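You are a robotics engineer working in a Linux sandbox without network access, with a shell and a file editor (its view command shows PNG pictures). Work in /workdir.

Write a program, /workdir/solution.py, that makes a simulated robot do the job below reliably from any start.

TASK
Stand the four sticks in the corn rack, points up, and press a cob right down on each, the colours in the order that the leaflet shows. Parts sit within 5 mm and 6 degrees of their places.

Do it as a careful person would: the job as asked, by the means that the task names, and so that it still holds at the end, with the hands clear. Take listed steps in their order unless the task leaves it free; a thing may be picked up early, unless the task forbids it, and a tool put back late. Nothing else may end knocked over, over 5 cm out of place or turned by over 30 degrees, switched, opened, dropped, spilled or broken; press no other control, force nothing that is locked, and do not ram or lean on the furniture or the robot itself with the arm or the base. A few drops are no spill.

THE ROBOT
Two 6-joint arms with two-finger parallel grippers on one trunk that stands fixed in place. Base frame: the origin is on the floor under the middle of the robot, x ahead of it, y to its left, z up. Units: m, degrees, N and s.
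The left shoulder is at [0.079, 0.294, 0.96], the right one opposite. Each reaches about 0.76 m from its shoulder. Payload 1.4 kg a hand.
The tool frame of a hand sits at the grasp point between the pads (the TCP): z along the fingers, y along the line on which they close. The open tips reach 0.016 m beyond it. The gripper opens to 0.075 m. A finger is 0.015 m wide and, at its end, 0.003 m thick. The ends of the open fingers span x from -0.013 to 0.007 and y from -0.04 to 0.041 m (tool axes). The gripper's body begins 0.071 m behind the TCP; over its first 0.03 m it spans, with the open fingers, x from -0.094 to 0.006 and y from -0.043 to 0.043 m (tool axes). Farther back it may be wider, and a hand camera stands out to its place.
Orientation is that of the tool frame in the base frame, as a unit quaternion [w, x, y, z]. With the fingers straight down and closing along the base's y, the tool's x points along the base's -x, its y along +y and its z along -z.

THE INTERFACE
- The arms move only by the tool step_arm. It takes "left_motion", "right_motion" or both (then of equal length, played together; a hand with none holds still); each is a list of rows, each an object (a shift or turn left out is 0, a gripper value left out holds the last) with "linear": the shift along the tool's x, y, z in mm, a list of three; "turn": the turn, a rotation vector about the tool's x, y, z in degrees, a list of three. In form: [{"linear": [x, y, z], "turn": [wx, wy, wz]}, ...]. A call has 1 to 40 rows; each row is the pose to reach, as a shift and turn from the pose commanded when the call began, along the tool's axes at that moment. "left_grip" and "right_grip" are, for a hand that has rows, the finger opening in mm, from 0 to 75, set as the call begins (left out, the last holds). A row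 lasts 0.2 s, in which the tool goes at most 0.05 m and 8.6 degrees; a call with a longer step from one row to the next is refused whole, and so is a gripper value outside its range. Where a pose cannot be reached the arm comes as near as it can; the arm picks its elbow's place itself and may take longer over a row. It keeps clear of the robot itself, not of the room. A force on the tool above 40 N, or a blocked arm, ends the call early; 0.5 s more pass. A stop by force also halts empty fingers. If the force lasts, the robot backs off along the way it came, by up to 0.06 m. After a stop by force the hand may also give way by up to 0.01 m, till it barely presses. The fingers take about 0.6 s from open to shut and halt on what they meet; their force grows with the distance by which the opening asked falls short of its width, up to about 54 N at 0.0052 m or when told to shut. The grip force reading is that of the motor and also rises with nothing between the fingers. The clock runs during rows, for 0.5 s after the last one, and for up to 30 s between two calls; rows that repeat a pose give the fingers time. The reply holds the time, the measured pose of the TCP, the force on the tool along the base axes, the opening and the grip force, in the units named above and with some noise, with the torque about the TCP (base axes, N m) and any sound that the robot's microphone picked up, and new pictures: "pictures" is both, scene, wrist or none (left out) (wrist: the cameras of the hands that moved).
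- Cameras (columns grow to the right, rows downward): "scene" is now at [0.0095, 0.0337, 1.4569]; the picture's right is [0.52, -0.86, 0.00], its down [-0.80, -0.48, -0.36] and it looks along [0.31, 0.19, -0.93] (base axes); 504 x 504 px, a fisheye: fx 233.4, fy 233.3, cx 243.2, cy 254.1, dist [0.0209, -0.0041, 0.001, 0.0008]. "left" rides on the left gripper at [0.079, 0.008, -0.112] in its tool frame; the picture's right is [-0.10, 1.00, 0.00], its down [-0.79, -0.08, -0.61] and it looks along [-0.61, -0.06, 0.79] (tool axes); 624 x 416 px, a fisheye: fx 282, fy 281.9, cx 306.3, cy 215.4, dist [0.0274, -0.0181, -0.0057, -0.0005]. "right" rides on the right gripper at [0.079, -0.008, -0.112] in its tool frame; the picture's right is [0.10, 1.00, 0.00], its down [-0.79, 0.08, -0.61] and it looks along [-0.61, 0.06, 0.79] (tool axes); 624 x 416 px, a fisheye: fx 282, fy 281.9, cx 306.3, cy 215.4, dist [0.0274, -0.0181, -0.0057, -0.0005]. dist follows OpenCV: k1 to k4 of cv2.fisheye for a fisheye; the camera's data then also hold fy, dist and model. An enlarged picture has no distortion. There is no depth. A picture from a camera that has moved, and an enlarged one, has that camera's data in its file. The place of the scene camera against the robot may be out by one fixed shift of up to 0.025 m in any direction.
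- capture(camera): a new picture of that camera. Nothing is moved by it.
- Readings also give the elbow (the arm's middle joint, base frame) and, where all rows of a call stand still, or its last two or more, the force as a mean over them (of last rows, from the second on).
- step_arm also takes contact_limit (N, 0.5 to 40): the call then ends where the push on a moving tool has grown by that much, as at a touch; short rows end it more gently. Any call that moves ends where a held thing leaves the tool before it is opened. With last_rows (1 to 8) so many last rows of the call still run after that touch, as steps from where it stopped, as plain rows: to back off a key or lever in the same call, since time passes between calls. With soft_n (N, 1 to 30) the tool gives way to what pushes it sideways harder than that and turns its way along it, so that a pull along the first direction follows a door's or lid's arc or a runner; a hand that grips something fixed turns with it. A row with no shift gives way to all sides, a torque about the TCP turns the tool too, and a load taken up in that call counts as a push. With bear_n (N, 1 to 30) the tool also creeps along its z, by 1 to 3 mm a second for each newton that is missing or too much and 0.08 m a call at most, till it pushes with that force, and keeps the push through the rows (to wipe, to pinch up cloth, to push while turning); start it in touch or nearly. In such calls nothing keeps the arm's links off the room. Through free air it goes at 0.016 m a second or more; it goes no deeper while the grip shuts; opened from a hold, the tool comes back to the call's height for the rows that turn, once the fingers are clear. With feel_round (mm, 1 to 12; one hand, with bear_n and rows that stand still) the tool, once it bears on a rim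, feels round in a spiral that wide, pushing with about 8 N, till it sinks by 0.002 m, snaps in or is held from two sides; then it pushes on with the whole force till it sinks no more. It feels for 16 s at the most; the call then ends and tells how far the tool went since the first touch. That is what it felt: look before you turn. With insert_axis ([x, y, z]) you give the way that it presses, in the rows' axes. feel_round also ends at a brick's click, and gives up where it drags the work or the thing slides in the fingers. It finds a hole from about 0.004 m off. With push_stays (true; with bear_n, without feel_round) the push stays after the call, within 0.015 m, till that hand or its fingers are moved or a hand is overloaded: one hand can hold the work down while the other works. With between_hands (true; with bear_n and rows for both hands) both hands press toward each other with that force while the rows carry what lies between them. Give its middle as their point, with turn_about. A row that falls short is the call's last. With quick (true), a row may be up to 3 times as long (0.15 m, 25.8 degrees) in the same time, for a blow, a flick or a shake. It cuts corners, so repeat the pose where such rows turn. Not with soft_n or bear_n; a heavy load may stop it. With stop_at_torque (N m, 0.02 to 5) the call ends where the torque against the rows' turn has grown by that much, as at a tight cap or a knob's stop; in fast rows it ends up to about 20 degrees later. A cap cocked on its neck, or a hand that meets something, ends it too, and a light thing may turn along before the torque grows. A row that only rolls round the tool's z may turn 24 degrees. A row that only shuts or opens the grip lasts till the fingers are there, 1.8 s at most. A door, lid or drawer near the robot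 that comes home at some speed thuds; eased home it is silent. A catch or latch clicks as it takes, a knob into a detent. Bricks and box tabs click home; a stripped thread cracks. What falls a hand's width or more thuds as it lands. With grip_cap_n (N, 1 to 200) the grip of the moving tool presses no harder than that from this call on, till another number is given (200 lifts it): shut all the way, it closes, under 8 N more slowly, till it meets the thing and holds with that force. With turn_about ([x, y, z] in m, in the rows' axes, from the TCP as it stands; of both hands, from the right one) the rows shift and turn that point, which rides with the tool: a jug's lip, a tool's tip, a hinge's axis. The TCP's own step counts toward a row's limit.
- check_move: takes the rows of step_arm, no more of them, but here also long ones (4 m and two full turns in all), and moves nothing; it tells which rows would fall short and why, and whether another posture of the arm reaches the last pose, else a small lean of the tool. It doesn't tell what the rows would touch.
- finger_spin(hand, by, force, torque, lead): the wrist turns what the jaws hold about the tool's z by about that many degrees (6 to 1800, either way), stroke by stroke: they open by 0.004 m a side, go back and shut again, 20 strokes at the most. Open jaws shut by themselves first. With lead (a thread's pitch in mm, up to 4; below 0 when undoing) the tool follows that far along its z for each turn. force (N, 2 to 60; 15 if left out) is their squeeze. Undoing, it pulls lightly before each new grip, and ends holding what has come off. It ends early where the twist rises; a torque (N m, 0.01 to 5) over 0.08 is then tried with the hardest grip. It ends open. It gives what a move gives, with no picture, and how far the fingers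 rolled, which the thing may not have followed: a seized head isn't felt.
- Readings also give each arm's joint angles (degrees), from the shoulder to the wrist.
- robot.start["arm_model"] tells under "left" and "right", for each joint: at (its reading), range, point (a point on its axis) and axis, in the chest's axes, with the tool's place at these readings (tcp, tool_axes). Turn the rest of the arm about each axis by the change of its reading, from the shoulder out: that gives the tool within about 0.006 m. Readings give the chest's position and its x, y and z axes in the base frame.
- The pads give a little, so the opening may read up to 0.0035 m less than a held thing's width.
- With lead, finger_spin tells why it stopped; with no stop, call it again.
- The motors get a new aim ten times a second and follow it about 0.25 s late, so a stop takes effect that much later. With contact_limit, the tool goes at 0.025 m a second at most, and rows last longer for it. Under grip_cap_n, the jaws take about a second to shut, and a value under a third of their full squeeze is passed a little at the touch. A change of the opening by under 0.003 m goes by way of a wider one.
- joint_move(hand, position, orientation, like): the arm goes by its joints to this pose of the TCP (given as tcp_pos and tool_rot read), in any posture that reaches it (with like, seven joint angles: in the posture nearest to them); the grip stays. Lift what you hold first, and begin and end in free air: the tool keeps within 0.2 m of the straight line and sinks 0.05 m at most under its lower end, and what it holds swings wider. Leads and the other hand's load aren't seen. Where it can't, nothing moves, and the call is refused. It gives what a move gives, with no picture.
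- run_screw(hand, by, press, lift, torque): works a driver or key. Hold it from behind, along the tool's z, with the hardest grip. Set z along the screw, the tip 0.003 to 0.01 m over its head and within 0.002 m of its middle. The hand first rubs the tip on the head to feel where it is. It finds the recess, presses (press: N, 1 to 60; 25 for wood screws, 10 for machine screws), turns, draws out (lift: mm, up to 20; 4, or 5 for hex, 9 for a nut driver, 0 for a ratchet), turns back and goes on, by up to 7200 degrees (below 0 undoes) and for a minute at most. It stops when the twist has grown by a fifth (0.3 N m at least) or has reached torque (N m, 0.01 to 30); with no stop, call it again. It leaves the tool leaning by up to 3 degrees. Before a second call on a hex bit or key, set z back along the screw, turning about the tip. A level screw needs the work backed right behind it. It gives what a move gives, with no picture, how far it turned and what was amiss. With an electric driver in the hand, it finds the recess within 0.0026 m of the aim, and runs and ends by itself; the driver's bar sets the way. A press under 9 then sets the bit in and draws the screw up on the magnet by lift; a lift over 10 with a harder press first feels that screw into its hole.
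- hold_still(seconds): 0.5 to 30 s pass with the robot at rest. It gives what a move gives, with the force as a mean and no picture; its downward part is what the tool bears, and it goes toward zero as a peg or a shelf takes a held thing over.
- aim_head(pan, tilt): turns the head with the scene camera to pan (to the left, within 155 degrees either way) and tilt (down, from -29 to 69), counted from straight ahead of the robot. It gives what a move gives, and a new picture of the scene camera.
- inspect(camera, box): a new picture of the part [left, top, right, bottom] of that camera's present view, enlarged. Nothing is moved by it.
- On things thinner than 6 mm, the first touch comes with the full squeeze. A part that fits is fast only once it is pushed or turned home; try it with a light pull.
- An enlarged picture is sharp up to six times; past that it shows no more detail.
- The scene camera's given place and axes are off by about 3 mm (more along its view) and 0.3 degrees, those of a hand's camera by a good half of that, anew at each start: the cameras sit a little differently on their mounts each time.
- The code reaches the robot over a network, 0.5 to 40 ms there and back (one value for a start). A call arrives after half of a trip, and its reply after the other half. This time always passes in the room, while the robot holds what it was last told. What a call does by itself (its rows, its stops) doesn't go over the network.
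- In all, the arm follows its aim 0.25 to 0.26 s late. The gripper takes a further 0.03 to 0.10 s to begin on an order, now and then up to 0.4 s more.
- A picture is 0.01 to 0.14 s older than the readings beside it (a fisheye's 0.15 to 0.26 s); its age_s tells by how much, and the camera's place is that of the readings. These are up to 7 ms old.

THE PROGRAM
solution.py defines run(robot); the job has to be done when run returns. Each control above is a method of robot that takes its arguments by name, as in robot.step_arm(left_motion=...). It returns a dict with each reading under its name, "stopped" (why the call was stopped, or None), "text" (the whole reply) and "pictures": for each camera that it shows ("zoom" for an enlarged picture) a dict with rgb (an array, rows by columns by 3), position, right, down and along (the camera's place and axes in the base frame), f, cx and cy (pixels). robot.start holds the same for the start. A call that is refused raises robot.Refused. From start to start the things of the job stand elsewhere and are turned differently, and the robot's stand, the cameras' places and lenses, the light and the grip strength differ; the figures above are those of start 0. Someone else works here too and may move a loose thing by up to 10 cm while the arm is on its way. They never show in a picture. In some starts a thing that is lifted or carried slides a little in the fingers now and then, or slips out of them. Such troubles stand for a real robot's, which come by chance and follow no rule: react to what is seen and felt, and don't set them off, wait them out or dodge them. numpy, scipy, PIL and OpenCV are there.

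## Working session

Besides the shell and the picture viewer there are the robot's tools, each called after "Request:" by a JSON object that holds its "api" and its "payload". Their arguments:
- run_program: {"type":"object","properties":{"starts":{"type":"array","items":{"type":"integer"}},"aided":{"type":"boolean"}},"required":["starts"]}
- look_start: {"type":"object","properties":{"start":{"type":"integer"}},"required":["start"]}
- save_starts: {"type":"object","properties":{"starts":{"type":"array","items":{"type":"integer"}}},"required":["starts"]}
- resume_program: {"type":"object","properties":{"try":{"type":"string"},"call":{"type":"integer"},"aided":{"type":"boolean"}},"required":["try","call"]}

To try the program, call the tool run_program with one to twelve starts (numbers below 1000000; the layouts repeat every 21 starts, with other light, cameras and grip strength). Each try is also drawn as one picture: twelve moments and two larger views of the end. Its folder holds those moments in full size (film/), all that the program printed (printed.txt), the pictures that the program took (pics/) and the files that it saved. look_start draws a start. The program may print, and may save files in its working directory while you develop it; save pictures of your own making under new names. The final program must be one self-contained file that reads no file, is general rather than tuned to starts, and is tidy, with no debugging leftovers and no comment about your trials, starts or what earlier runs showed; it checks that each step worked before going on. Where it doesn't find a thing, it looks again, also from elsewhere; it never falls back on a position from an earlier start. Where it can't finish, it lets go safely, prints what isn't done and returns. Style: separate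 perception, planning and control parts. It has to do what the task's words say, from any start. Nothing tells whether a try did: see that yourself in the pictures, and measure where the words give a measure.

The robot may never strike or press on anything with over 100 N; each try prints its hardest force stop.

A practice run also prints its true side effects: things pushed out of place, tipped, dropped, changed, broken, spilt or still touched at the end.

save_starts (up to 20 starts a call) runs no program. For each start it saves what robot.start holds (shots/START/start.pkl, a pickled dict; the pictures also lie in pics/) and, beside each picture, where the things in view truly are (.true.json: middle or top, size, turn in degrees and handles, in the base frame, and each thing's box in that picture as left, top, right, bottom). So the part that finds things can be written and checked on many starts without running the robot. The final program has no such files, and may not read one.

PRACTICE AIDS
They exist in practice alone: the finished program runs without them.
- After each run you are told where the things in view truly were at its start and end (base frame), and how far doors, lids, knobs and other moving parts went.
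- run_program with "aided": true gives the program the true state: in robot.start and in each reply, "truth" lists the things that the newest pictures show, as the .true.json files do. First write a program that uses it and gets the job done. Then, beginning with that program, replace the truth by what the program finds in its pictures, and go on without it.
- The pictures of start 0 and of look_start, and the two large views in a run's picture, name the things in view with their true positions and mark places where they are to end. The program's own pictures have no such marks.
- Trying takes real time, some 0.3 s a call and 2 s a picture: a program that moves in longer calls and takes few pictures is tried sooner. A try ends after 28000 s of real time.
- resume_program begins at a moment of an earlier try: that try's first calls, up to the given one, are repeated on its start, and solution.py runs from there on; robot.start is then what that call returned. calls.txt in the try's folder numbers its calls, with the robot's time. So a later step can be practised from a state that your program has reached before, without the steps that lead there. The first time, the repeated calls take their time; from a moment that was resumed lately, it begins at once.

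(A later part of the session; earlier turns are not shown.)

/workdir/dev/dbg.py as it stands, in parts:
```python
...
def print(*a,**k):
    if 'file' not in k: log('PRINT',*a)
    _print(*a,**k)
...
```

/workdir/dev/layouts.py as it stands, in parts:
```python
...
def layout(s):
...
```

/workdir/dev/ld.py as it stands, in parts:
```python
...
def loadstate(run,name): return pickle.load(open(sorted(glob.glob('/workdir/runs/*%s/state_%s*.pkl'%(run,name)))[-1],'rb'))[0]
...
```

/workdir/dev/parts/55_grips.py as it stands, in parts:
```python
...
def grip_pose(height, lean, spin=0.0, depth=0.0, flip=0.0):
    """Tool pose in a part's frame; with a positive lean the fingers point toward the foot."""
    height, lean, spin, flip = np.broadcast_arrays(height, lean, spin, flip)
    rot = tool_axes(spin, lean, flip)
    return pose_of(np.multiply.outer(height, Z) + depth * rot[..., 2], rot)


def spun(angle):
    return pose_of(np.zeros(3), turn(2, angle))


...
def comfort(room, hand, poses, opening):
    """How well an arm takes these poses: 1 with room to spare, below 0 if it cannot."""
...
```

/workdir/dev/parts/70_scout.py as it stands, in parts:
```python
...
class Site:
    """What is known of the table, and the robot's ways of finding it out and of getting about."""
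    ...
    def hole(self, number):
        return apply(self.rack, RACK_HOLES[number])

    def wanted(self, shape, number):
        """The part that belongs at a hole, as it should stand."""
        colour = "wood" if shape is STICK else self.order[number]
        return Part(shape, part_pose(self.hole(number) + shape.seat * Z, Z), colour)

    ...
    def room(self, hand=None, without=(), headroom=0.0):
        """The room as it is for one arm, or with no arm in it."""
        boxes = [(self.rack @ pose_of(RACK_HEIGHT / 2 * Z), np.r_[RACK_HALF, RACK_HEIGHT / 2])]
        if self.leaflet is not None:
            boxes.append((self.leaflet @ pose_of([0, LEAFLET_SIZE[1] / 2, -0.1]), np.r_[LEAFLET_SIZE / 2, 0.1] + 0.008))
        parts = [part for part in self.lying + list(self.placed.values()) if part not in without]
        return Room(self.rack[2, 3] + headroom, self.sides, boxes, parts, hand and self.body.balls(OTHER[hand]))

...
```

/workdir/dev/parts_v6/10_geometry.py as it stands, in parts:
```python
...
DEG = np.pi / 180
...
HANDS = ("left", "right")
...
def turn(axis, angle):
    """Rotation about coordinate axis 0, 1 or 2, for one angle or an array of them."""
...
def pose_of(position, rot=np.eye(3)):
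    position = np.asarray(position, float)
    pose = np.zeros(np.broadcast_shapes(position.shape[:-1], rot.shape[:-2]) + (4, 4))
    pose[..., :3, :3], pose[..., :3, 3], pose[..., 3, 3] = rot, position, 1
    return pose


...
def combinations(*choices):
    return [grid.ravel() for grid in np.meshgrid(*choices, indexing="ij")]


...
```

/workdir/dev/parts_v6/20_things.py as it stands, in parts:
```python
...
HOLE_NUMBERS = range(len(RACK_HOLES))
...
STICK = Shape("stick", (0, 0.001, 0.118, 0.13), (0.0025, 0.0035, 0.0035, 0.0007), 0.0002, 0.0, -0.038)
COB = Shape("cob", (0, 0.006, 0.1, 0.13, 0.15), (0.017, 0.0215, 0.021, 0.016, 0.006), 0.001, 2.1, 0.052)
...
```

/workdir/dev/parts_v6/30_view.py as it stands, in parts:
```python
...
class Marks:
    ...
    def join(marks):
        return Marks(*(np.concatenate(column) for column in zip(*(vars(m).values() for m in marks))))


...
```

```bash
cd /workdir/dev; cat parts/70_scout.py; cat dbg.py
```

```text
# ======================================================================================
# Control: looking round and moving about
# ======================================================================================

TABLE_AREA = np.array([[0.35, 0.45, TABLE_HEIGHT_GUESS], [0.9, -0.4, TABLE_HEIGHT_GUESS]])
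RACK_SPACE = np.r_[RACK_CORNERS, RACK_HOLES + (COB.seat + COB.length) * Z]
SEARCH_SPOTS = np.array([(x, y, TABLE_HEIGHT_GUESS) for x in (0.42, 0.7) for y in (0.3, 0.0, -0.3)])
SEARCH_RADIUS = 0.215
LYING_HEIGHT = {STICK: 0.015, COB: 0.024}       # of the axis over the table, roughly
HEAD_TURNS = np.array([[0, 48], [15, 42], [-15, 54]]) * DEG
SURVEY_LOOKS = 7


def square(middle, radius):
    return middle + radius * heading(np.arange(4) * np.pi / 2)


class Site:
    """What is known of the table, and the robot's ways of finding it out and of getting about."""

    def __init__(self, body):
        self.body = body
        self.sides = (-0.42, 0.6)
        self.leaflet, self.order = None, None
        self.lying = []
        self.missed = []        # the points at which a hand did not get what seemed to lie there
        self.placed = {}        # the parts that stand in the rack, by shape and number of the hole

    @property
    def calibration(self):
        return self.body.calibration

    @property
    def rack(self):
        return self.calibration.rack()

    def hole(self, number):
        return apply(self.rack, RACK_HOLES[number])

    def wanted(self, shape, number):
        """The part that belongs at a hole, as it should stand."""
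        colour = "wood" if shape is STICK else self.order[number]
        return Part(shape, part_pose(self.hole(number) + shape.seat * Z, Z), colour)

    def empty_holes(self):
        return [number for number in HOLE_NUMBERS if (STICK, number) not in self.placed]

    def room(self, hand=None, without=(), headroom=0.0):
        """The room as it is for one arm, or with no arm in it."""
        boxes = [(self.rack @ pose_of(RACK_HEIGHT / 2 * Z), np.r_[RACK_HALF, RACK_HEIGHT / 2])]
        if self.leaflet is not None:
            boxes.append((self.leaflet @ pose_of([0, LEAFLET_SIZE[1] / 2, -0.1]), np.r_[LEAFLET_SIZE / 2, 0.1] + 0.008))
        parts = [part for part in self.lying + list(self.placed.values()) if part not in without]
        return Room(self.rack[2, 3] + headroom, self.sides, boxes, parts, hand and self.body.balls(OTHER[hand]))

    def room_round(self, part):
        """The room for picking a part up; for one that lies on the rack, the rack's top is the table."""
        room, top = self.room(without=[part]), self.hole(0)[2]
        return replace(room, table=top, boxes=room.boxes[1:]) if part.middle[2] > top else room

    def hidden(self, view, part, points):
        """Which points of a part the arms or other things hide from a view."""
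        itself = [other for other in self.room().parts if np.linalg.norm(other.middle - part.middle) < 0.03]
        hidden = self.room(without=itself).hides(view.eye, points)
        for hand in HANDS:
            arm = arm_balls(hand, self.body.joints(hand), self.body.opening(hand))
            hidden |= hidden_by_balls(view.eye, points, *arm)
        return hidden

    # ---- moving about

    def check_move(self, hand, stopped):
        if self.body.load[hand] and not self.body.holds(hand):
            part, self.body.load[hand] = self.body.load[hand].part, None
            self.body.relax(hand)
            raise Trouble(f"the {part} has slipped out of the {hand} hand")
        if stopped:
            raise Trouble(f"the {hand} arm was stopped ({stopped})")

    def go_to_any(self, hand, postures, headroom=0.0):
        """Take an arm to the first of these postures that has a free path; returns whether one has."""
        body, room = self.body, self.room(hand, headroom=headroom)
        for q in postures:
            if np.abs(body.joints(hand) - q).max() < 1.5 * DEG:
                return True
            for berth in (0.0, 0.03, 0.07):
                wary = replace(room, other_arm=(room.other_arm[0], room.other_arm[1] + berth))
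                path = plan_path(wary, hand, body.joints(hand), q, body.opening(hand), body.load[hand])
                if path is None:
                    break
                if body.can_follow(hand, path):
                    self.check_move(hand, body.follow(hand, path))
                    return True
        return False

    def go(self, hand, q, headroom=0.0):
        if not self.go_to_any(hand, [q], headroom):
            raise Trouble(f"no free path for the {hand} arm")

    def glide(self, hand, pose, stride=0.02):
        self.check_move(hand, self.body.glide(hand, pose, stride))

    def draw_back(self, hand):
        """Take a hand a little way out of a tight spot; most of that way will do."""
        body = self.body
        goal = plan_retreat(self.room(hand), hand, body.pose(hand), body.opening(hand), body.load[hand])
        stopped = body.glide(hand, goal)
        self.check_move(hand, apart(body.pose(hand), goal) > 0.035 and stopped)

    def park(self, *hands, headroom=0.0):
        """Take arms out of the way; one that is hemmed in goes last."""
        hands = sorted(hands, key=lambda hand: np.abs(self.body.joints(hand) - PARK[hand]).sum())
        for hand in [hand for hand in hands if not self.go_to_any(hand, [PARK[hand]], headroom)]:
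            if not self.go_to_any(hand, [PARK[hand]]):
                self.draw_back(hand)
                self.go(hand, PARK[hand])

    # ---- the first survey

    def survey(self, head_turn):
        """Find the rack, the leaflet and the parts, and calibrate the robot on the rack."""
        self.body.calibration = Calibration()
        self.park(*HANDS, headroom=0.1)
        self.body.turn_head(*head_turn)
        overview = self.body.look("scene", TABLE_AREA, margin=0.0)
        if not (self.find_rack(overview) and self.find_leaflet(overview)):
            raise Trouble("the rack or the leaflet is not in sight")
        beside = self.body.look("scene", square(np.array([0.64, -0.55, self.rack[2, 3]]), 0.24), margin=0.1)
        self.calibrate("left")
        self.sides = (right_edge(self.body.place(beside), self.rack[2, 3]) + 0.02, self.sides[1])
        self.calibrate("right")
        if label_side([sight for sight, _ in self.calibration.sights]) < 0:
            self.calibration.turn_rack_round()
        self.calibration.settle()
        self.find_leaflet(self.body.place(overview))
        self.search_table()

    def find_rack(self, overview):
        rough = spot_rack(overview, self.rack[2, 3])
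        if rough is None:
            return False
        if rough[:3, 0] @ self.rack[:3, 0] < 0:
            rough = rough @ spun(np.pi)
        trial = copy.deepcopy(self.calibration)
        trial.restart_rack(rough)
        view = self.body.look("scene", apply(rough, RACK_CORNERS))
        sight = sight_rack(view, rough, trial.doubt_against_rack(view), self.empty_holes())
        if sight is None or not trial.learn(sight):
            return False
        self.body.calibration = trial
        self.placed = {place: self.wanted(*place) for place in self.placed}
        return True

    def find_leaflet(self, overview):
        leaflet = find_leaflet(overview, self.rack)
        if leaflet is None:
            return False
        self.leaflet = leaflet
        last_picture = np.array([[0.25, 0, 0], [0.5, 0.45, 0]]) * np.r_[LEAFLET_SIZE, 0]
        for corners, margin in ((last_picture, 0.2), (LEAFLET_CORNERS, 0.05)):
            self.order = self.order or read_order(self.body.look("scene", apply(leaflet, corners), margin), leaflet)
        return self.order is not None

    def tour(self, hand, count):
        """Take a hand's camera to one place after another from which it sees the rack."""
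        self.body.grip(hand, WIDE_OPEN)
        for q in survey_postures(self.room(hand, headroom=0.03), hand, self.rack, count):
            if self.go_to_any(hand, [q], headroom=0.05):
                yield
        self.park(hand, headroom=0.05)

    def calibrate(self, hand):
        learned = 0
        for count in (SURVEY_LOOKS, 2 * SURVEY_LOOKS):
            for _ in self.tour(hand, count):
                view = self.body.look(hand, apply(self.rack, RACK_CORNERS), margin=0.3)
                sight = sight_rack(view, self.rack, view.doubt)
                learned += sight is not None and self.calibration.learn(sight)
            if learned >= 4:
                return
        raise Trouble(f"the {hand} camera cannot make out the rack")

    # ---- the rack and what stands in it

    def look_at_rack(self, camera):
        """A view of the rack and all that it may hold, with the marks of the rack's edges if they are found."""
        view = self.body.look(camera, apply(self.rack, RACK_SPACE), margin=0.05)
        sight = sight_rack(view, self.rack, view.doubt, self.empty_holes())
        return view, sight and replace(sight.marks, points=apply(self.rack, sight.marks.points))

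    def fit_standing(self, part, looks):
        """The fit of a part that should stand in the rack, or None if it is not seen there."""
        fit = Fit([view for view, _ in looks], [Guess(part, standing_doubt(part.shape))], self.hidden,
                  {view: marks for view, marks in looks if marks})
        return fit if max(fit.agreement(view.camera) for view in fit.views) > 0.6 else None

    def check_rack(self):
        if rack_strays(self.body.look("scene", apply(self.rack, RACK_SPACE), margin=0.05), self.rack, self.leaflet):
            raise Trouble("the rack has been moved")

    def follow_rack(self):
        """A look at the rack with the scene camera, after finding it anew if it has moved."""
        view, marks = self.look_at_rack("scene")
        if marks and np.percentile(np.abs(marks.misses(view, view.pose)), 85) < 2.0:
            return view, marks
        for pan, tilt in HEAD_TURNS:
            self.body.turn_head(pan, tilt)
            if self.find_rack(self.body.look("scene", TABLE_AREA, margin=0.0)):
                return self.look_at_rack("scene")
        raise Trouble("the rack is not in sight")

    def take_stock(self, unsure):
        """Check what stands in the rack, and look for a part at the unsure place too.

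        Returns, for each place, how far the part that stands there is seen to be off it.
        """
        look, offsets = self.follow_rack(), {}
        places = [place for place in self.placed if place[0] is COB or (COB, place[1]) not in self.placed]
        for place in places + [unsure] * (unsure is not None and unsure not in self.placed):
            part = self.wanted(*place)
            fit = self.fit_standing(part, [look])
            if fit is None and place in self.placed:
                fit = self.look_closer(part)
            self.placed.pop(place, None)
            if fit is not None:
                self.placed[place], offsets[place] = part, replace(part, pose=fit.pose()).middle - part.middle
        return offsets

    def look_closer(self, part):
        """Fit a standing part from the hands' cameras; None if they don't see it either."""
        for hand in HANDS:
            if self.body.load[hand] is None:
                for _ in self.tour(hand, 3):
                    if fit := self.fit_standing(part, [self.look_at_rack(hand)]):
                        self.park(hand)
                        return fit
        return None

    # ---- lying parts

    def parts_in(self, view, colour, around, radius):
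        """The lying parts of a colour that a view shows near a point."""
        height = self.rack[2, 3] + LYING_HEIGHT[shape_of(colour)]
        parts = []
        for spotted in spot_parts(view, colour, np.r_[around[:2], height], radius):
            line = np.linspace(view.eye, spotted.middle, 300)
            if any(distance_to_part(line, part).min() < 0.004 for part in self.placed.values()):
                continue
            on_top = view.on_level(view.project(spotted.middle), self.hole(0)[2] + spotted.shape.radius)
            if np.all(np.abs(apply(inverse(self.rack), on_top)[:2]) < RACK_HALF):
                spotted.pose = shifted(spotted.pose, on_top - spotted.middle)
            parts.append(confirm_part([view], spotted, self.hidden))
        return [part for part in parts if part]

    def search_near(self, around, camera="scene"):
        """Bring up to date which parts lie near a point."""
        around = np.r_[around[:2], self.rack[2, 3] + 0.02]
        view = self.body.look(camera, square(around, SEARCH_RADIUS + 0.04), margin=0.0)
        away = [part.colour for part in self.placed.values() if part.shape is COB]
        away += [load.part.colour for load in self.body.load.values() if load and load.part.shape is COB]
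        for colour in ["wood"] * bool(self.empty_holes()) + [colour for colour in COB_COLOURS if colour not in away]:
            found = self.parts_in(view, colour, around, SEARCH_RADIUS)
            reach = SEARCH_RADIUS - 0.03 if camera == "scene" else 0.0
            self.lying = found + [part for part in self.lying if part.colour != colour or (
                np.linalg.norm(part.middle - around) > reach
                and all(np.linalg.norm(part.middle - new.middle) > 0.02 for new in found))]

    def search_table(self):
        self.lying = []
        for spot in SEARCH_SPOTS:
            self.search_near(spot)

    def searches(self):
        """Look over the table again and again, from ever other places."""
        for pan, tilt in HEAD_TURNS[::-1]:
            self.body.turn_head(pan, tilt)
            self.search_table()
            yield
        for hand in HANDS:
            self.body.grip(hand, WIDE_OPEN)
            for spot in SEARCH_SPOTS[SIGN[hand] * SEARCH_SPOTS[:, 1] >= 0]:
                if self.go_to_any(hand, overhead_postures(self.room(hand), hand, spot), headroom=0.04):
                    self.search_near(spot, hand)
                    yield
            self.park(hand)

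    def look_again(self, part, hand):
        """Fit a lying part anew from close by; returns how far its ends are from where they seemed to be."""
        views = [self.body.look(camera, part.ends, margin=0.3) for camera in (hand, "scene")]
        seen = confirm_part(views, part, self.hidden, thorough=True)
        if seen is None:
            self.missed.append(part.middle)
            raise Trouble(f"the {part} is not where it was")
        error, part.pose = np.linalg.norm(seen.ends - part.ends, axis=1).max(), seen.pose
        self.lying = [other for other in self.lying
                      if other is part or distance_to_part(other.middle, part) > 0.004]
        return error

    def misses(self, part):
        return sum(np.linalg.norm(point - part.middle) < 0.015 for point in self.missed)

    def known(self, colour):
        """The lying parts of a colour: those on the rack first, then from left to right, the doubtful ones last."""
        best = sorted((part for part in self.lying if part.colour == colour),
                      key=lambda part: self.misses(part) // 2 - part.merit)
        best = best[:len(self.empty_holes()) if colour == "wood" else 1]
        return sorted(best, key=lambda part: (self.misses(part), part.merit < 0.75 * best[0].merit,
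                                              part.middle[2] < self.hole(0)[2], -part.middle[1]))

    def find(self, colour):
        """The lying parts of a colour, freshly seen."""
        def any_likely():
            return any(self.misses(part) < 2 for part in self.known(colour))

        if self.known(colour):
            self.search_near(self.known(colour)[0].middle)
        if not any_likely():
            any(any_likely() for _ in self.searches())
        self.park(*HANDS)
        if not self.known(colour):
            raise Trouble(f"no {name_of(colour)} is in sight")
        return self.known(colour)




# ---------------------------------------------------------------- development only
import pickle, time, traceback
from PIL import Image
np.set_printoptions(precision=1,suppress=True,linewidth=220)
LOG=open('log.txt','w'); NFIT=[0]; CALLS=[0]; T0=time.time(); JOB=[None]
def log(*a): print('%d %.0fs'%(CALLS[0],JOB[0].body.reply['time_s'] if JOB[0] else 0),*a,file=LOG,flush=True)
_print=print
def print(*a,**k):
    if 'file' not in k: log('PRINT',*a)
    _print(*a,**k)
class Spy:
    def __init__(s,r): s.r=r; s.start=r.start; s.Refused=r.Refused; s.truth=[]
    def __getattr__(s,n):
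        def f(**k):
            o=getattr(s.r,n)(**k); CALLS[0]+=1
            if n=='inspect': s.truth=o.get('truth',[])
            if n=='check_move' and ('short' in o['text'] or CALLS[0]<4): log('  CHECK:',re.sub(r'(, \d+)+','..',o['text'])[:200])
            if o.get('stopped'): log('  STOPPED:',o['stopped'])
            if 'sound' in o['text'].lower() or 'heard' in o['text'].lower(): log('  SOUND:',[l for l in o['text'].split('\n') if 'sound' in l.lower() or 'heard' in l.lower()])
            return o
        return f
def draw_pts(im,px,col,r=1):
    for p in px:
        if np.all(np.abs(p)<3000): cv2.circle(im,tuple(int(round(a*8)) for a in p),int(r*8),col,1,cv2.LINE_AA,3)
def show_fit(fit,view):
    im=view.raw.astype(np.uint8).copy(); label=view.camera
    for G in fit.guesses:
        c0=inverse(G.part.pose)@view.pose; draw_pts(im,view.project(outline(view,G.part,c0,60)[0],c0),(0,128,255),0.7)
        c=fit.camera(view,G); draw_pts(im,view.project(outline(view,G.part,c,120)[0],c),(255,0,255),0.7)
        S=fit.silhouettes[view,G]
        if S.marks is not None: draw_pts(im,S.marks.pixels,(0,255,0),0.5)
        label+=' %.2f'%S.agreement(c)
    if view in fit.anchors: draw_pts(im,fit.anchors[view].pixels[:1],(255,255,0),3)
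    cv2.putText(im,label,(5,25),0,0.8,(0,255,255),2); return cv2.resize(im,(520,520*im.shape[0]//im.shape[1]))[:520]
_Fit=Fit.__init__
def _fit(self,views,guesses,hidden,anchors=None):
    _Fit(self,views,guesses,hidden,anchors)
    if all(v.camera=='scene' for v in views) and (abs(guesses[0].part.axis[2])<0.5 or self.agreement()>0.85): return
    NFIT[0]+=1; ims=[show_fit(self,v) for v in views]; h=min(i.shape[0] for i in ims)
    Image.fromarray(np.concatenate([i[:h] for i in ims],1)).save('fit%03d.jpg'%NFIT[0],quality=85)
    mv=lambda o:self.roots[o]@self.state[self.slots[o]]*([1000]*3+[57]*3)
    log('    fit%03d'%NFIT[0],''.join(v.camera[0]+'*'*(v in self.anchors) for v in views),'m%.2f'%self.merit(),*['%s %s %s'%(G.part,' '.join('%.2f/%d'%(self.silhouettes[v,G].agreement(self.camera(v,G)),self.silhouettes[v,G].exposure) for v in views),mv(G)[:5]) for G in guesses],
        'views',*[mv(v)[:3] for v in views if len(views)>1])
    if KEEP: pickle.dump((views,guesses,anchors,{h:(JOB[0].body.joints(h),JOB[0].body.opening(h)) for h in HANDS},JOB[0].site.room()),open('fit%03d.pkl'%NFIT[0],'wb'))
Fit.__init__=_fit
def short(a):
    if isinstance(a,(str,int,Part)): return str(a)
    return '.'
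def traced(cls,name,after=None):
    f=getattr(cls,name)
    def g(self,*a,**k):
        if not after: log(name,*map(short,a))
        r=f(self,*a,**k)
        if after: log('  '+name,*map(short,a),'->',after(self,r,*a))
        return r
    setattr(cls,name,g)
def near_truth(job,part):
    T=[t for t in job.body.robot.truth if part.shape.name in t['name'] and 'corn' in t['name']]
    if not T: return ''
    t=min(T,key=lambda t:np.linalg.norm(t['centre']-part.middle)); return 'truth %s tilt %s'%(t['centre'],t['tilt'])
for n in ('pick_up','pass_over','set_in','recover','lay_down','press_again','take_hold','draw_rack'): traced(Job,n)
_pp=plan_pick
def plan_pick(room,part,*a):
    r=_pp(room,part,*a); log('  plan_pick',r and (r.hand,r.grip[:3,3]*1000,'lean %.0f'%(np.arcsin(-r.grip[2,2])/DEG),'open %.0f'%(r.opening*1000))); return r
traced(Job,'reach',lambda s,r,h,t:'%s F %s'%((t[:3,3]-s.body.pose(h)[:3,3])*1000,np.array(s.body.reply[h+'_force'])))
traced(Site,'look_again',lambda s,r,p,h:'%.1f at %s rise %.0f'%(r*1000,p.middle*1000,np.arcsin(p.axis[2])/DEG))
_tow=plan_tow
def plan_tow(*a):
    r=_tow(*a); log('  plan_tow',r and (r[0],r[1]*1000),stretches(a[1])*1000); return r
for n in ('look_closer','find_rack','search_table'): traced(Site,n)
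traced(Job,'press',lambda s,r,h:r)
traced(Site,'take_stock',lambda s,r,u:'rack %s %.1f '%(s.rack[:2,3]*1000,s.calibration.values[45]/DEG)+' '.join('%s%d %s'%(k[0].name,k[1],v*1000) for k,v in r.items()))
_learn=Calibration.learn
def learn(self,sight):
    r=_learn(self,sight); LEARNT.append('%s%s%.0f'%(sight.view.camera[0],'+' if r else '-',self.cost)); return r
Calibration.learn=learn; LEARNT=[]
traced(Job,'close_on',lambda s,r,h,p:'%.4f'%s.body.opening(h))
def _aim(s,r,h,*a):
    p=s.body.held(h); w=shoulder_swing(h,s.body.pose(h),s.body.load[h].seat[:3,3]); o=p.at(0)-r.mouth; o[:2]-=(o[2]+0.0005)*w[:2]/w[2]
    return 'offset %s tilt %.1f doubt %.2f grip %s %s'%(o*1000,angle_between(p.axis,r.up)/DEG,r.doubt*1000,inverse(s.body.load[h].seat)[:3,3]*1000,near_truth(s,p))
traced(Job,'take_aim',_aim); traced(Job,'enter',lambda s,r,*a:r)
def _dip(s,r,h,*a): return (s.held(h).at(0)-AIM[0].mouth)*1000
AIM=[None]; _enter=Job.enter
def enter(self,hand,aim): AIM[0]=aim; r=_enter(self,hand,aim); AIM[0]=None; return r
Job.enter=enter; traced(Body,'dip',_dip)
_play=Body.play; INAP=[0,0]
def play(self,hand,aims,**k):
    r=_play(self,hand,aims,**k)
    if np.ndim(INAP[0]): MISS.append((apply(INAP[0],INAP[1])-apply(self.pose(hand),INAP[1]))*1000)
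    return r
Body.play=play; _approach=Body.approach; MISS=[]
def approach(self,hand,pose,*a,**k):
    INAP[0]=pose; INAP[1]=a[2] if len(a)>2 else np.zeros(3); MISS.clear(); r=_approach(self,hand,pose,*a,**k); INAP[0]=0; log('  approach',hand,*MISS); return r
Body.approach=approach
_feed=Body.feed
def feed(self,hand,shift,**k):
    g=self.pose(hand)[:3,3]+shift; _feed(self,hand,shift,**k)
    if self.load[hand]: log('  feed',hand,shift*1000,'short',(g-self.pose(hand)[:3,3])*1000,'F',np.array(self.reply[hand+'_force']),_dip(self,0,hand) if AIM[0] else '')
Body.feed=feed
_follow=Body.follow
def follow(self,hand,way,*a,**k):
    r=_follow(self,hand,way,*a,**k); q=self.read_joints(hand)
    if VERBOSE: log('   follow',hand,len(way),'miss',(forward(hand,way[-1])[:3,3]-self.pose(hand)[:3,3])*1000,'aim-est',(self.aim[hand][:3,3]-forward(hand,q+self.lead(hand,q))[:3,3])*1000,'q',q/DEG)
    return r
Body.follow=follow; VERBOSE=False
traced(Body,'push',lambda s,r,h,*a:s.pose(h)[:3,3]*1000)
traced(Site,'survey',lambda s,r,h:'rack %s yaw %.1f order %s sides %s sights %s\n   %s'%(s.rack[:3,3]*1000,s.calibration.values[45]/DEG,s.order,(round(float(s.sides[0]),3),*s.body.gains.values()),' '.join(LEARNT),[(str(p),(p.middle*1000).astype(int).tolist(),int(np.arctan2(p.axis[1],p.axis[0])/DEG),round(float(p.merit),2)) for p in s.lying]))
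traced(Site,'find',lambda s,r,c:[(p.middle*1000).astype(int).tolist() for p in r])
_supply=Job.supply
def supply(self,shape,number):
    log('supply',shape.name,number,'real %.0fs'%(time.time()-T0))
    robot=self.body.robot; self.body.robot=None; sights=self.site.calibration.sights; self.site.calibration.sights=[]
    pickle.dump((self,CALLS[0]),open('state_%s%d_%d.pkl'%(shape.name,number,CALLS[0]),'wb')); self.body.robot=robot; self.site.calibration.sights=sights
    _supply(self,shape,number)
Job.supply=supply
import copyreg, sys, types
_m=sys.modules['sol']=types.ModuleType('sol')
def _shape(n): return STICK if n=='stick' else COB
copyreg.pickle(Shape,lambda s:(_shape,(s.name,)))
for _c in [c for c in globals().values() if isinstance(c,type) and c.__module__==__name__]+[_shape]: _c.__module__='sol'; setattr(_m,_c.__name__,_c)
KEEP=False; RESUME=None
_init=Job.__init__
def init(self,robot):
    if RESUME:
        job,CALLS[0]=pickle.load(open(RESUME,'rb')); self.__dict__.update(job.__dict__); self.body.robot=robot; self.site.calibration.settle(); self.body.reply={**self.body.reply,**{k:v for k,v in robot.start.items() if k.startswith(('left','right','time'))}}
        Site.survey=lambda s:None
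        for o,k,v in ((self,'pressed',set()),(self,'attempts',Counter()),(self,'origin',None),(self,'tow',None),(self,'rack_home',None),(self,'setbacks',defaultdict(Counter)),(self.site,'missed',[]),(self.body,'snaps',0)):
            if not hasattr(o,k): setattr(o,k,v)
    else: _init(self,robot)
    JOB[0]=self
Job.__init__=init
_run=run
def run(robot):
    try: _run(Spy(robot))
    except Exception: log(traceback.format_exc()); raise
    log('end, real %.0fs'%(time.time()-T0))
```

```bash
cd /workdir/dev; cat ld.py; grep -n "def tool_axes" -A8 parts/10_geometry.py; cat > t_flick.py <<'E'
exec(open('/workdir/dev/ld.py').read())
from layouts import layout
job=loadstate('039_start311','cob3_'); site=job.site; site.lying=[]; site.leaflet=None
for s in range(21):
    L=layout(s); c,y=L['rack']; R=pose_of([c[0],c[1],0.74],turn(2,y))
    if R[1,0]>0: R=R@spun(np.pi)
    Site.rack=R; site.placed={(sh,n):site.wanted(sh,n) for sh in (STICK,COB) for n in HOLE_NUMBERS}
    row=[]
    for n in HOLE_NUMBERS:
        part=site.placed[COB,n]; room=site.room(without=[part,site.placed[STICK,n]]); cell=''
        for diag in (45,135):
            h,p,f=combinations((0.1,0.115,0.13),np.arange(10,171,5)*DEG,(0,np.pi))
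            tools=pose_of(site.hole(n)+COB.seat*Z,R[:3,:3])@grip_pose(h,p,diag*DEG,-0.004,f)
            best=max((comfort(room,hand,tools,0.07).max(),hand[0],comfort(room,hand,tools,0.07).argmax()) for hand in HANDS)
            cell+='%s%3.0f/%3.0f '%(best[1],p[best[2]]/DEG,h[best[2]]*1000) if best[0]>0.1 else '   --    '
        row.append(cell)
    print('%2d'%s,'%.2f %5.2f %4.0f'%(c[0],c[1],np.arctan2(R[1,1],R[0,1])/DEG),'|'.join(row))
E
python3 t_flick.py
```

```text
exec(open('/workdir/dev/lib.py').read())
import types,copyreg
_s=open('/workdir/dev/dbg.py').read(); exec(_s[_s.index('def draw_pts'):_s.index('_Fit=Fit')])
def sheet(ims,cols,size=None,out='/workdir/pics/m1.png'):
    size=size or 1600//cols; rows=(len(ims)+cols-1)//cols; W=np.zeros((rows*size,cols*size,3),np.uint8)
    for i,im in enumerate(ims):
        k=size/max(im.shape[:2]); im=cv2.resize(im,None,fx=k,fy=k,interpolation=cv2.INTER_AREA); W[i//cols*size:i//cols*size+im.shape[0],i%cols*size:i%cols*size+im.shape[1]]=im[:size,:size]
    Image.fromarray(W).save(out)
_m=sys.modules['sol']=types.ModuleType('sol')
def _shape(n): return STICK if n=='stick' else COB
for _c in [c for c in list(globals().values()) if isinstance(c,type)]+[_shape]: setattr(_m,_c.__name__,_c)
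def loadfit(run,n):
    views,guesses,anchors,arms,room=pickle.load(open(sorted(glob.glob('/workdir/runs/*%s/fit%03d.pkl'%(run,n)))[-1],'rb'))
    anchors={views[k] if isinstance(k,int) else k:v for k,v in (anchors or {}).items()}
    def hidden(view,part,pts):
        r=replace(room,parts=[p for p in room.parts if np.linalg.norm(p.middle-part.middle)>0.03])
        return np.any([r.hides(view.eye,pts)]+[hidden_by_balls(view.eye,pts,*arm_balls(h,*arms[h])) for h in HANDS],0)
    return views,guesses,hidden,anchors
def loadstate(run,name): return pickle.load(open(sorted(glob.glob('/workdir/runs/*%s/state_%s*.pkl'%(run,name)))[-1],'rb'))[0]
def loadview(run,n,job):
    pic=loadpic(sorted(glob.glob('/workdir/runs/*%s/pics/%03d_zoom.png'%(run,n)))[-1])
    if pic['position'][2]>1.35: return job.body.place(View('scene',pic,None))
    return lambda hand: job.body.place(View(hand,pic,solve_joints(hand,camera_pose(pic)@inverse(job.body.mounts[hand]))))
def picof(run,call):
    d=sorted(glob.glob('/workdir/runs/*%s'%run))[-1]
    calls=[int(l.split()[0]) for l in open(d+'/calls.txt') if 'inspect' in l]
    pics=sorted(int(os.path.basename(f).split('_')[0]) for f in glob.glob(d+'/pics/*zoom.png'))
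    assert len(calls)==len(pics),(len(calls),len(pics)); return pics[calls.index(call)]
140:def tool_axes(azimuth, pitch, roll=0.0):
141-    """Tool orientation: pointing to the azimuth, down by the pitch, camera underneath at no roll."""
142-    return turn(2, azimuth) @ turn(1, pitch) @ turn(0, roll) @ TOOL_AT_ZERO
143-
144-
145-def joints_from_reading(hand, degrees):
146-    a, s = np.array(degrees, float) * DEG, SIGN[hand]
147-    return np.array([-s * a[0], a[1], a[3] - np.pi / 2, a[4], s * (a[5] - np.pi / 2), -s * a[6]])
148-
 0 0.70  0.05    0 l 10/100    --    |   --       --    |   --       --    |   --    r 10/100 
 1 0.59  0.15   -1 l 10/100 l 45/130 |l 45/130 l 40/130 |l 45/130 r 35/130 |l 45/130 r 10/100 
 2 0.58  0.10    2 l 10/100 l 45/130 |l 45/130 l 35/130 |l 45/130 r 40/130 |l 40/130 r 10/100 
 3 0.75  0.08    0 l 10/100    --    |   --       --    |   --       --    |   --    r 10/100 
 4 0.70  0.17    0 l 10/100    --    |   --       --    |   --       --    |   --    r 10/100 
 5 0.72  0.19   76 l 10/100 l140/100 |   --       --    |   --       --    |   --       --    
 6 0.70  0.03    0 l 10/100    --    |   --       --    |   --       --    |   --    r 10/100 
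 7 0.58  0.12    6 l 10/100 l 45/130 |l 55/115 l 35/130 |l 45/130 r 35/130 |l 45/130 r 10/100 
 8 0.64  0.18    5 l 10/100 l 40/130 |l 45/130    --    |l 40/130    --    |l 40/130 r 10/100 
 9 0.74 -0.08    1 l 10/100    --    |   --       --    |   --       --    |   --    r 10/100 
10 0.70 -0.04    1 l 10/100    --    |   --       --    |   --       --    |   --    r 10/100 
11 0.60  0.13    0 l 10/100 l 45/130 |l 45/130 l 40/130 |l 45/130 r 35/130 |l 40/130 r 10/100 
12 0.70  0.03    0 l 10/100    --    |   --       --    |   --       --    |   --    r 10/100 
13 0.70  0.13    0 l 10/100    --    |   --       --    |   --       --    |   --    r 10/100 
14 0.59  0.18    1 l 10/100 l 45/130 |l 45/130 l 40/130 |l 45/130 l 35/130 |l 45/130 r 10/100 
15 0.60  0.12    0 l 10/100 l 40/130 |l 45/130 l 35/130 |l 45/130 r 35/130 |l 40/130 r 10/100 
16 0.64  0.12   -2 l 10/100 l 35/130 |l 40/130    --    |l 40/130    --    |l 40/130 r 10/100 
17 0.70  0.03    0 l 10/100    --    |   --       --    |   --       --    |   --    r 10/100 
18 0.75  0.07    2 l 10/100    --    |   --       --    |   --       --    |   --    r 10/100 
19 0.70  0.03    0 l 10/100    --    |   --       --    |   --       --    |   --    r 10/100 
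20 0.75  0.09   -2 l 10/100    --    |   --       --    |   --       --    |   --    r 10/100 
```

```bash
cd /workdir/dev; sed -n 1,140p parts/10_geometry.py | grep -v '^$' | sed -n 18,120p; sed -n 1,150p parts/40_parts.py
```

```text
from scipy.spatial.transform import Rotation
# ======================================================================================
# Geometry and kinematics
# ======================================================================================
DEG = np.pi / 180
X, Y, Z = np.eye(3)
HANDS = ("left", "right")
SIGN = {"left": 1.0, "right": -1.0}
OTHER = {"left": "right", "right": "left"}
class Trouble(Exception):
    """A step did not work."""
def unit(v):
    return v / np.maximum(np.linalg.norm(v, axis=-1, keepdims=True), 1e-12)
def angle_between(a, b):
    return np.arccos(np.clip(np.sum(unit(a) * unit(b), -1), -1, 1))
def heading(angle):
    return np.stack([np.cos(angle), np.sin(angle), np.zeros_like(angle)], -1)
def turn(axis, angle):
    """Rotation about coordinate axis 0, 1 or 2, for one angle or an array of them."""
    angle = np.asarray(angle, float)
    i, j = (axis + 1) % 3, (axis + 2) % 3
    rot = np.zeros(angle.shape + (3, 3))
    rot[..., axis, axis] = 1
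    rot[..., i, i] = rot[..., j, j] = np.cos(angle)
    rot[..., j, i] = np.sin(angle)
    rot[..., i, j] = -rot[..., j, i]
    return rot
def pose_of(position, rot=np.eye(3)):
    position = np.asarray(position, float)
    pose = np.zeros(np.broadcast_shapes(position.shape[:-1], rot.shape[:-2]) + (4, 4))
    pose[..., :3, :3], pose[..., :3, 3], pose[..., 3, 3] = rot, position, 1
    return pose
def inverse(pose):
    rot = np.swapaxes(pose[..., :3, :3], -1, -2)
    return pose_of(-(rot @ pose[..., :3, 3:])[..., 0], rot)
def apply(pose, points):
    """Points carried by one pose, or by each of an array of poses."""
    points = np.asarray(points, float)
    if points.ndim == 1:
        return pose[..., :3, :3] @ points + pose[..., :3, 3]
    return points @ np.swapaxes(pose[..., :3, :3], -1, -2) + pose[..., None, :3, 3]
def shifted(pose, shift):
    return pose_of(pose[..., :3, 3] + shift, pose[..., :3, :3])
def nudge(six):
    """The pose that six numbers stand for: a shift and a rotation vector."""
    return pose_of(six[..., :3], Rotation.from_rotvec(six[..., 3:]).as_matrix())
def difference(a, b):
    """The six numbers that lead from pose a to pose b, in a's axes."""
    step = inverse(a) @ b
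    return np.concatenate([step[..., :3, 3], Rotation.from_matrix(step[..., :3, :3]).as_rotvec()], -1)
def apart(a, b):
    """How far apart the origins of two poses are."""
    return np.linalg.norm(a[..., :3, 3] - b[..., :3, 3], axis=-1)
def between(a, b, fractions):
    return a @ nudge(np.outer(fractions, difference(a, b)))
def spaced(a, b, stride, angle):
    """Poses on the straight way from a to b, in even steps of less than this shift and turn."""
    step = difference(a, b)
    count = int(max(np.linalg.norm(step[:3]) / stride, np.linalg.norm(step[3:]) / angle)) + 1
    return between(a, b, np.arange(1, count + 1) / count)
def swing(a, b):
    """The smallest rotation that takes direction a to direction b."""
    return Rotation.from_rotvec(unit(np.cross(a, b)) * angle_between(a, b)).as_matrix()
def combinations(*choices):
    return [grid.ravel() for grid in np.meshgrid(*choices, indexing="ij")]
def slopes(function, at, step=1e-5):
    """Numerical derivative of a vector function, one column for each argument."""
    base = function(at)
    return np.stack([(function(at + step * e) - base) / step for e in np.eye(len(at))], -1)
# Joints are counted as: azimuth, shoulder, elbow, wrist pitch, wrist yaw, roll.
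# At zero the upper arm is upright, and the forearm and the tool point ahead.
ARM_ROOT = {hand: np.array([0.06, 0.3 * SIGN[hand], 0.96]) for hand in HANDS}
SHOULDER_OFFSET, UPPER_ARM, WRIST_LINK = 0.02, 0.264, 0.074
FOREARM = np.array([0.245, 0.0, 0.06])
WRIST_TO_TCP = np.array([0.044, 0.0, 0.1663])
TOOL_AT_ZERO = np.array([[0.0, 0.0, 1.0], [0.0, 1.0, 0.0], [-1.0, 0.0, 0.0]])
ELBOW_STRAIGHT = -np.arctan2(FOREARM[0], FOREARM[2])
JOINT_LOW = np.array([-100 * DEG, -60 * DEG, ELBOW_STRAIGHT, -88 * DEG, -88 * DEG, -118 * DEG])
JOINT_HIGH = np.array([100, 118, 85, 88, 88, 118]) * DEG
def tool_axes(azimuth, pitch, roll=0.0):
# ======================================================================================
# Perception: sticks and cobs
# ======================================================================================

TONE_STEP = np.array([0.08, 0.08, 0.3])     # a clear difference in the two tints and in brightness
VIVID = ("red", "purple")       # nothing else has these tints, so they hardly ever lie on both sides of an outline
PALE = ("wood", "white")        # these look much like the cut face at their foot
NO_SPIN = np.array([1, 1, 1, 1, 1, 0])      # a part looks the same however it is spun


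def tones(rgb, blur=None):
    """Two tints and the brightness, all as logarithms."""
    logs = cv2.GaussianBlur(np.log(rgb + 10), (0, 0), blur) if blur else np.log(rgb + 10)
    return np.stack([logs[..., 0] - logs[..., 1], logs[..., 2] - logs[..., 1], logs.mean(-1)], -1)


def likeness(tone, colour):
    tint = np.array(TINTS[colour])
    return np.exp(-0.5 * np.sum(((tone[..., :2] - tint[:2]) / tint[2:]) ** 2, -1))


def edge_merit(inside, outside, colour):
    """From 0 to 1: how much these tones look like the edge of a thing of that colour."""
    contrast = np.sum(((inside - outside) / TONE_STEP) ** 2, -1)
    alike = likeness(outside, colour)
    within = 0.9 * np.sqrt(alike) if colour in VIVID else 0.5 * alike
    return likeness(inside, colour) ** 0.4 * contrast / (contrast + 2) * (1 - within)


def edges_merit(image, pixels, outward, colour):
    """The same for pixels of a picture of tones, with the step from each to just outside."""
    limit = np.array(image.shape[1::-1]) - 1
    sides = [np.clip(np.rint(pixels + side * outward), 0, limit).astype(int) for side in (-1, 1)]
    return edge_merit(*(image[side[..., 1], side[..., 0]] for side in sides), colour)


def seek(merit, doubt):
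    """Random search for the move of highest merit, among moves with about the given covariance."""
    root, size = np.linalg.cholesky(doubt), len(doubt)
    random = np.random.default_rng(3)
    tries = np.r_[np.zeros((1, size)), random.normal(0, 1.5, (1500, size))]
    for spread in (0.7, 0.45, 0.3, 0.2, 0.12, 0.07, 0.04, 0.0):
        merits = merit(tries @ root.T) - 0.004 * np.sum(tries ** 2, 1)
        best = tries[np.argsort(-merits)[:20]]
        jitter = random.normal(0, spread, (400, size)) * random.uniform(0.3, 1, (400, 1))
        tries = np.r_[best, np.repeat(best, 20, 0) + jitter]
    return root @ best[0], merits.max()


def outline(view, part, camera, count=240):
    """Points of a part's outline, as seen by a camera posed in its frame, and their outward normals."""
    shape, ring = part.shape, heading(np.linspace(0, 2 * np.pi, 48, endpoint=False))
    rings = np.concatenate([radius * ring + height * Z for height, radius in zip(shape.heights, shape.radii)])
    pixels = view.project(rings, camera)
    hull = cv2.convexHull(pixels.astype(np.float32), returnPoints=False)[:, 0]
    hull = np.append(hull, hull[0])
    run = np.r_[0, np.cumsum(np.linalg.norm(np.diff(rings[hull], axis=0), axis=1))]
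    places = np.linspace(0, run[-1], count, endpoint=False)
    points = np.stack([np.interp(places, run, column) for column in rings[hull].T], -1)
    sides = np.diff(pixels[hull], axis=0)[np.searchsorted(run, places, "right") - 1]
    normals = unit(sides[:, ::-1] * [1, -1])
    if part.colour not in PALE and camera[2, 3] < 0:    # the cut face is in view, and the colour ends at its near rim
        rim, toward = points[:, 2] < 1e-6, unit(camera[:3, 3] * [1, 1, 0])
        down = unit(np.diff(view.project(np.outer([0.01, 0], Z), camera), axis=0)[0])
        points[rim] -= 2 * np.outer(points[rim] @ toward, toward)
        normals[rim] = 2 * np.outer(normals[rim] @ down, down) - normals[rim]
    return points, normals


def pose_doubt(shift, swivel, pivot):
    """Covariance of a part's pose that may shift, and swivel about a point on its axis."""
    lever = np.eye(6)
    lever[0, 4], lever[1, 3] = -pivot, pivot
    spread = np.r_[np.broadcast_to(shift, 3), np.broadcast_to(swivel, 2), 1e-3]
    return lever @ np.diag(spread ** 2) @ lever.T


def standing_doubt(shape):
    """Covariance of the pose of a part in the rack, which leans as far as its stick has play."""
    return pose_doubt([0.0007, 0.0007, 0.002], 2 * DEG, STICK.seat / 2 - shape.seat)


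def held_doubt(seat, looseness):
    """Covariance of the pose of a part that may have slid along its axis and swung between the pads."""
    spread = np.array([0.004, 0.002, 0.004, 1.2 * DEG, 4 * DEG, 1.2 * DEG]) * looseness ** 0.4
    spread[4] *= looseness ** 0.6
    moves = slopes(lambda six: difference(seat, nudge(six) @ seat), np.zeros(6)) * spread
    return moves @ moves.T + np.diag(np.r_[Z, 0, 0, 0] * 0.004 * (looseness - 1)) ** 2


def pinched(seat):
    """A part's pose in the tool's frame, put right in the middle between the pads."""
    flat = np.array([1, 0, 1])
    return pose_of(seat[:3, 3] * flat, swing(seat[:3, 2], seat[:3, 2] * flat) @ seat[:3, :3])


@dataclass(eq=False)
class Guess:
    """A part to look for, the doubt of its pose, and the hand that carries it, if one does."""
    part: Part
    doubt: np.ndarray
    carrier: str = None


class Silhouette:
    """One part in one view. `visible` tells which of some points in the part's frame are not hidden."""

    END_WEIGHT = {STICK: 2.0, COB: 0.6}

    def __init__(self, view, part, visible):
        self.view, self.part, self.visible = view, part, visible
        self.scale = view.focal / np.linalg.norm(part.middle - view.eye)        # pixels for a metre
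        self.inset = min(0.45 * part.shape.radius, 0.0035) * self.scale
        self.marks, self.exposure, self.support, self.merit = None, 0, 0.0, 0.0

    def at_ends(self, points):
        return (points[:, 2] < 0.0012) | (points[:, 2] > self.part.shape.length - 0.009)

    def trace(self, camera, count):
        points, normals = outline(self.view, self.part, camera, count)
        pixels = self.view.project(points, camera)
        inside = np.all((pixels > 3) & (pixels < np.array(self.view.raw.shape[1::-1]) - 4), 1)
        keep = inside & self.visible(points)
        return points[keep], pixels[keep], normals[keep]

    def search(self, camera, doubt):
        """The camera's pose in the part's frame that lays the outline best on edges of the part's colour."""
        points, _, normals = self.trace(camera, 240)
        if len(points) < 25:
            return camera
        keep = self.at_ends(points) | (np.arange(len(points)) % 3 == 0)
        points, normals = points[keep], normals[keep]
        weights = np.where(self.at_ends(points), self.END_WEIGHT[self.part.shape], 1.0)
        image = tones(self.view.raw, max(0.45 * self.inset, 0.8))

        def merit(moves):
            pixels = self.view.project(apply(nudge(moves * NO_SPIN), points), camera)
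            return edges_merit(image, pixels, self.inset * normals, self.part.colour) @ weights / weights.sum()

        move, self.merit = seek(merit, doubt)
        return inverse(nudge(move * NO_SPIN)) @ camera

    def mark(self, camera, reach):
        """Find the edges within so many insets of the outline."""
        points, pixels, normals = self.trace(camera, 240)
        self.marks, self.exposure, self.support = None, 0, 0.0
        if len(points) < 25:
            return
        self.exposure = len(points)
        blur = max(0.8, self.part.shape.roughness * self.scale)
```

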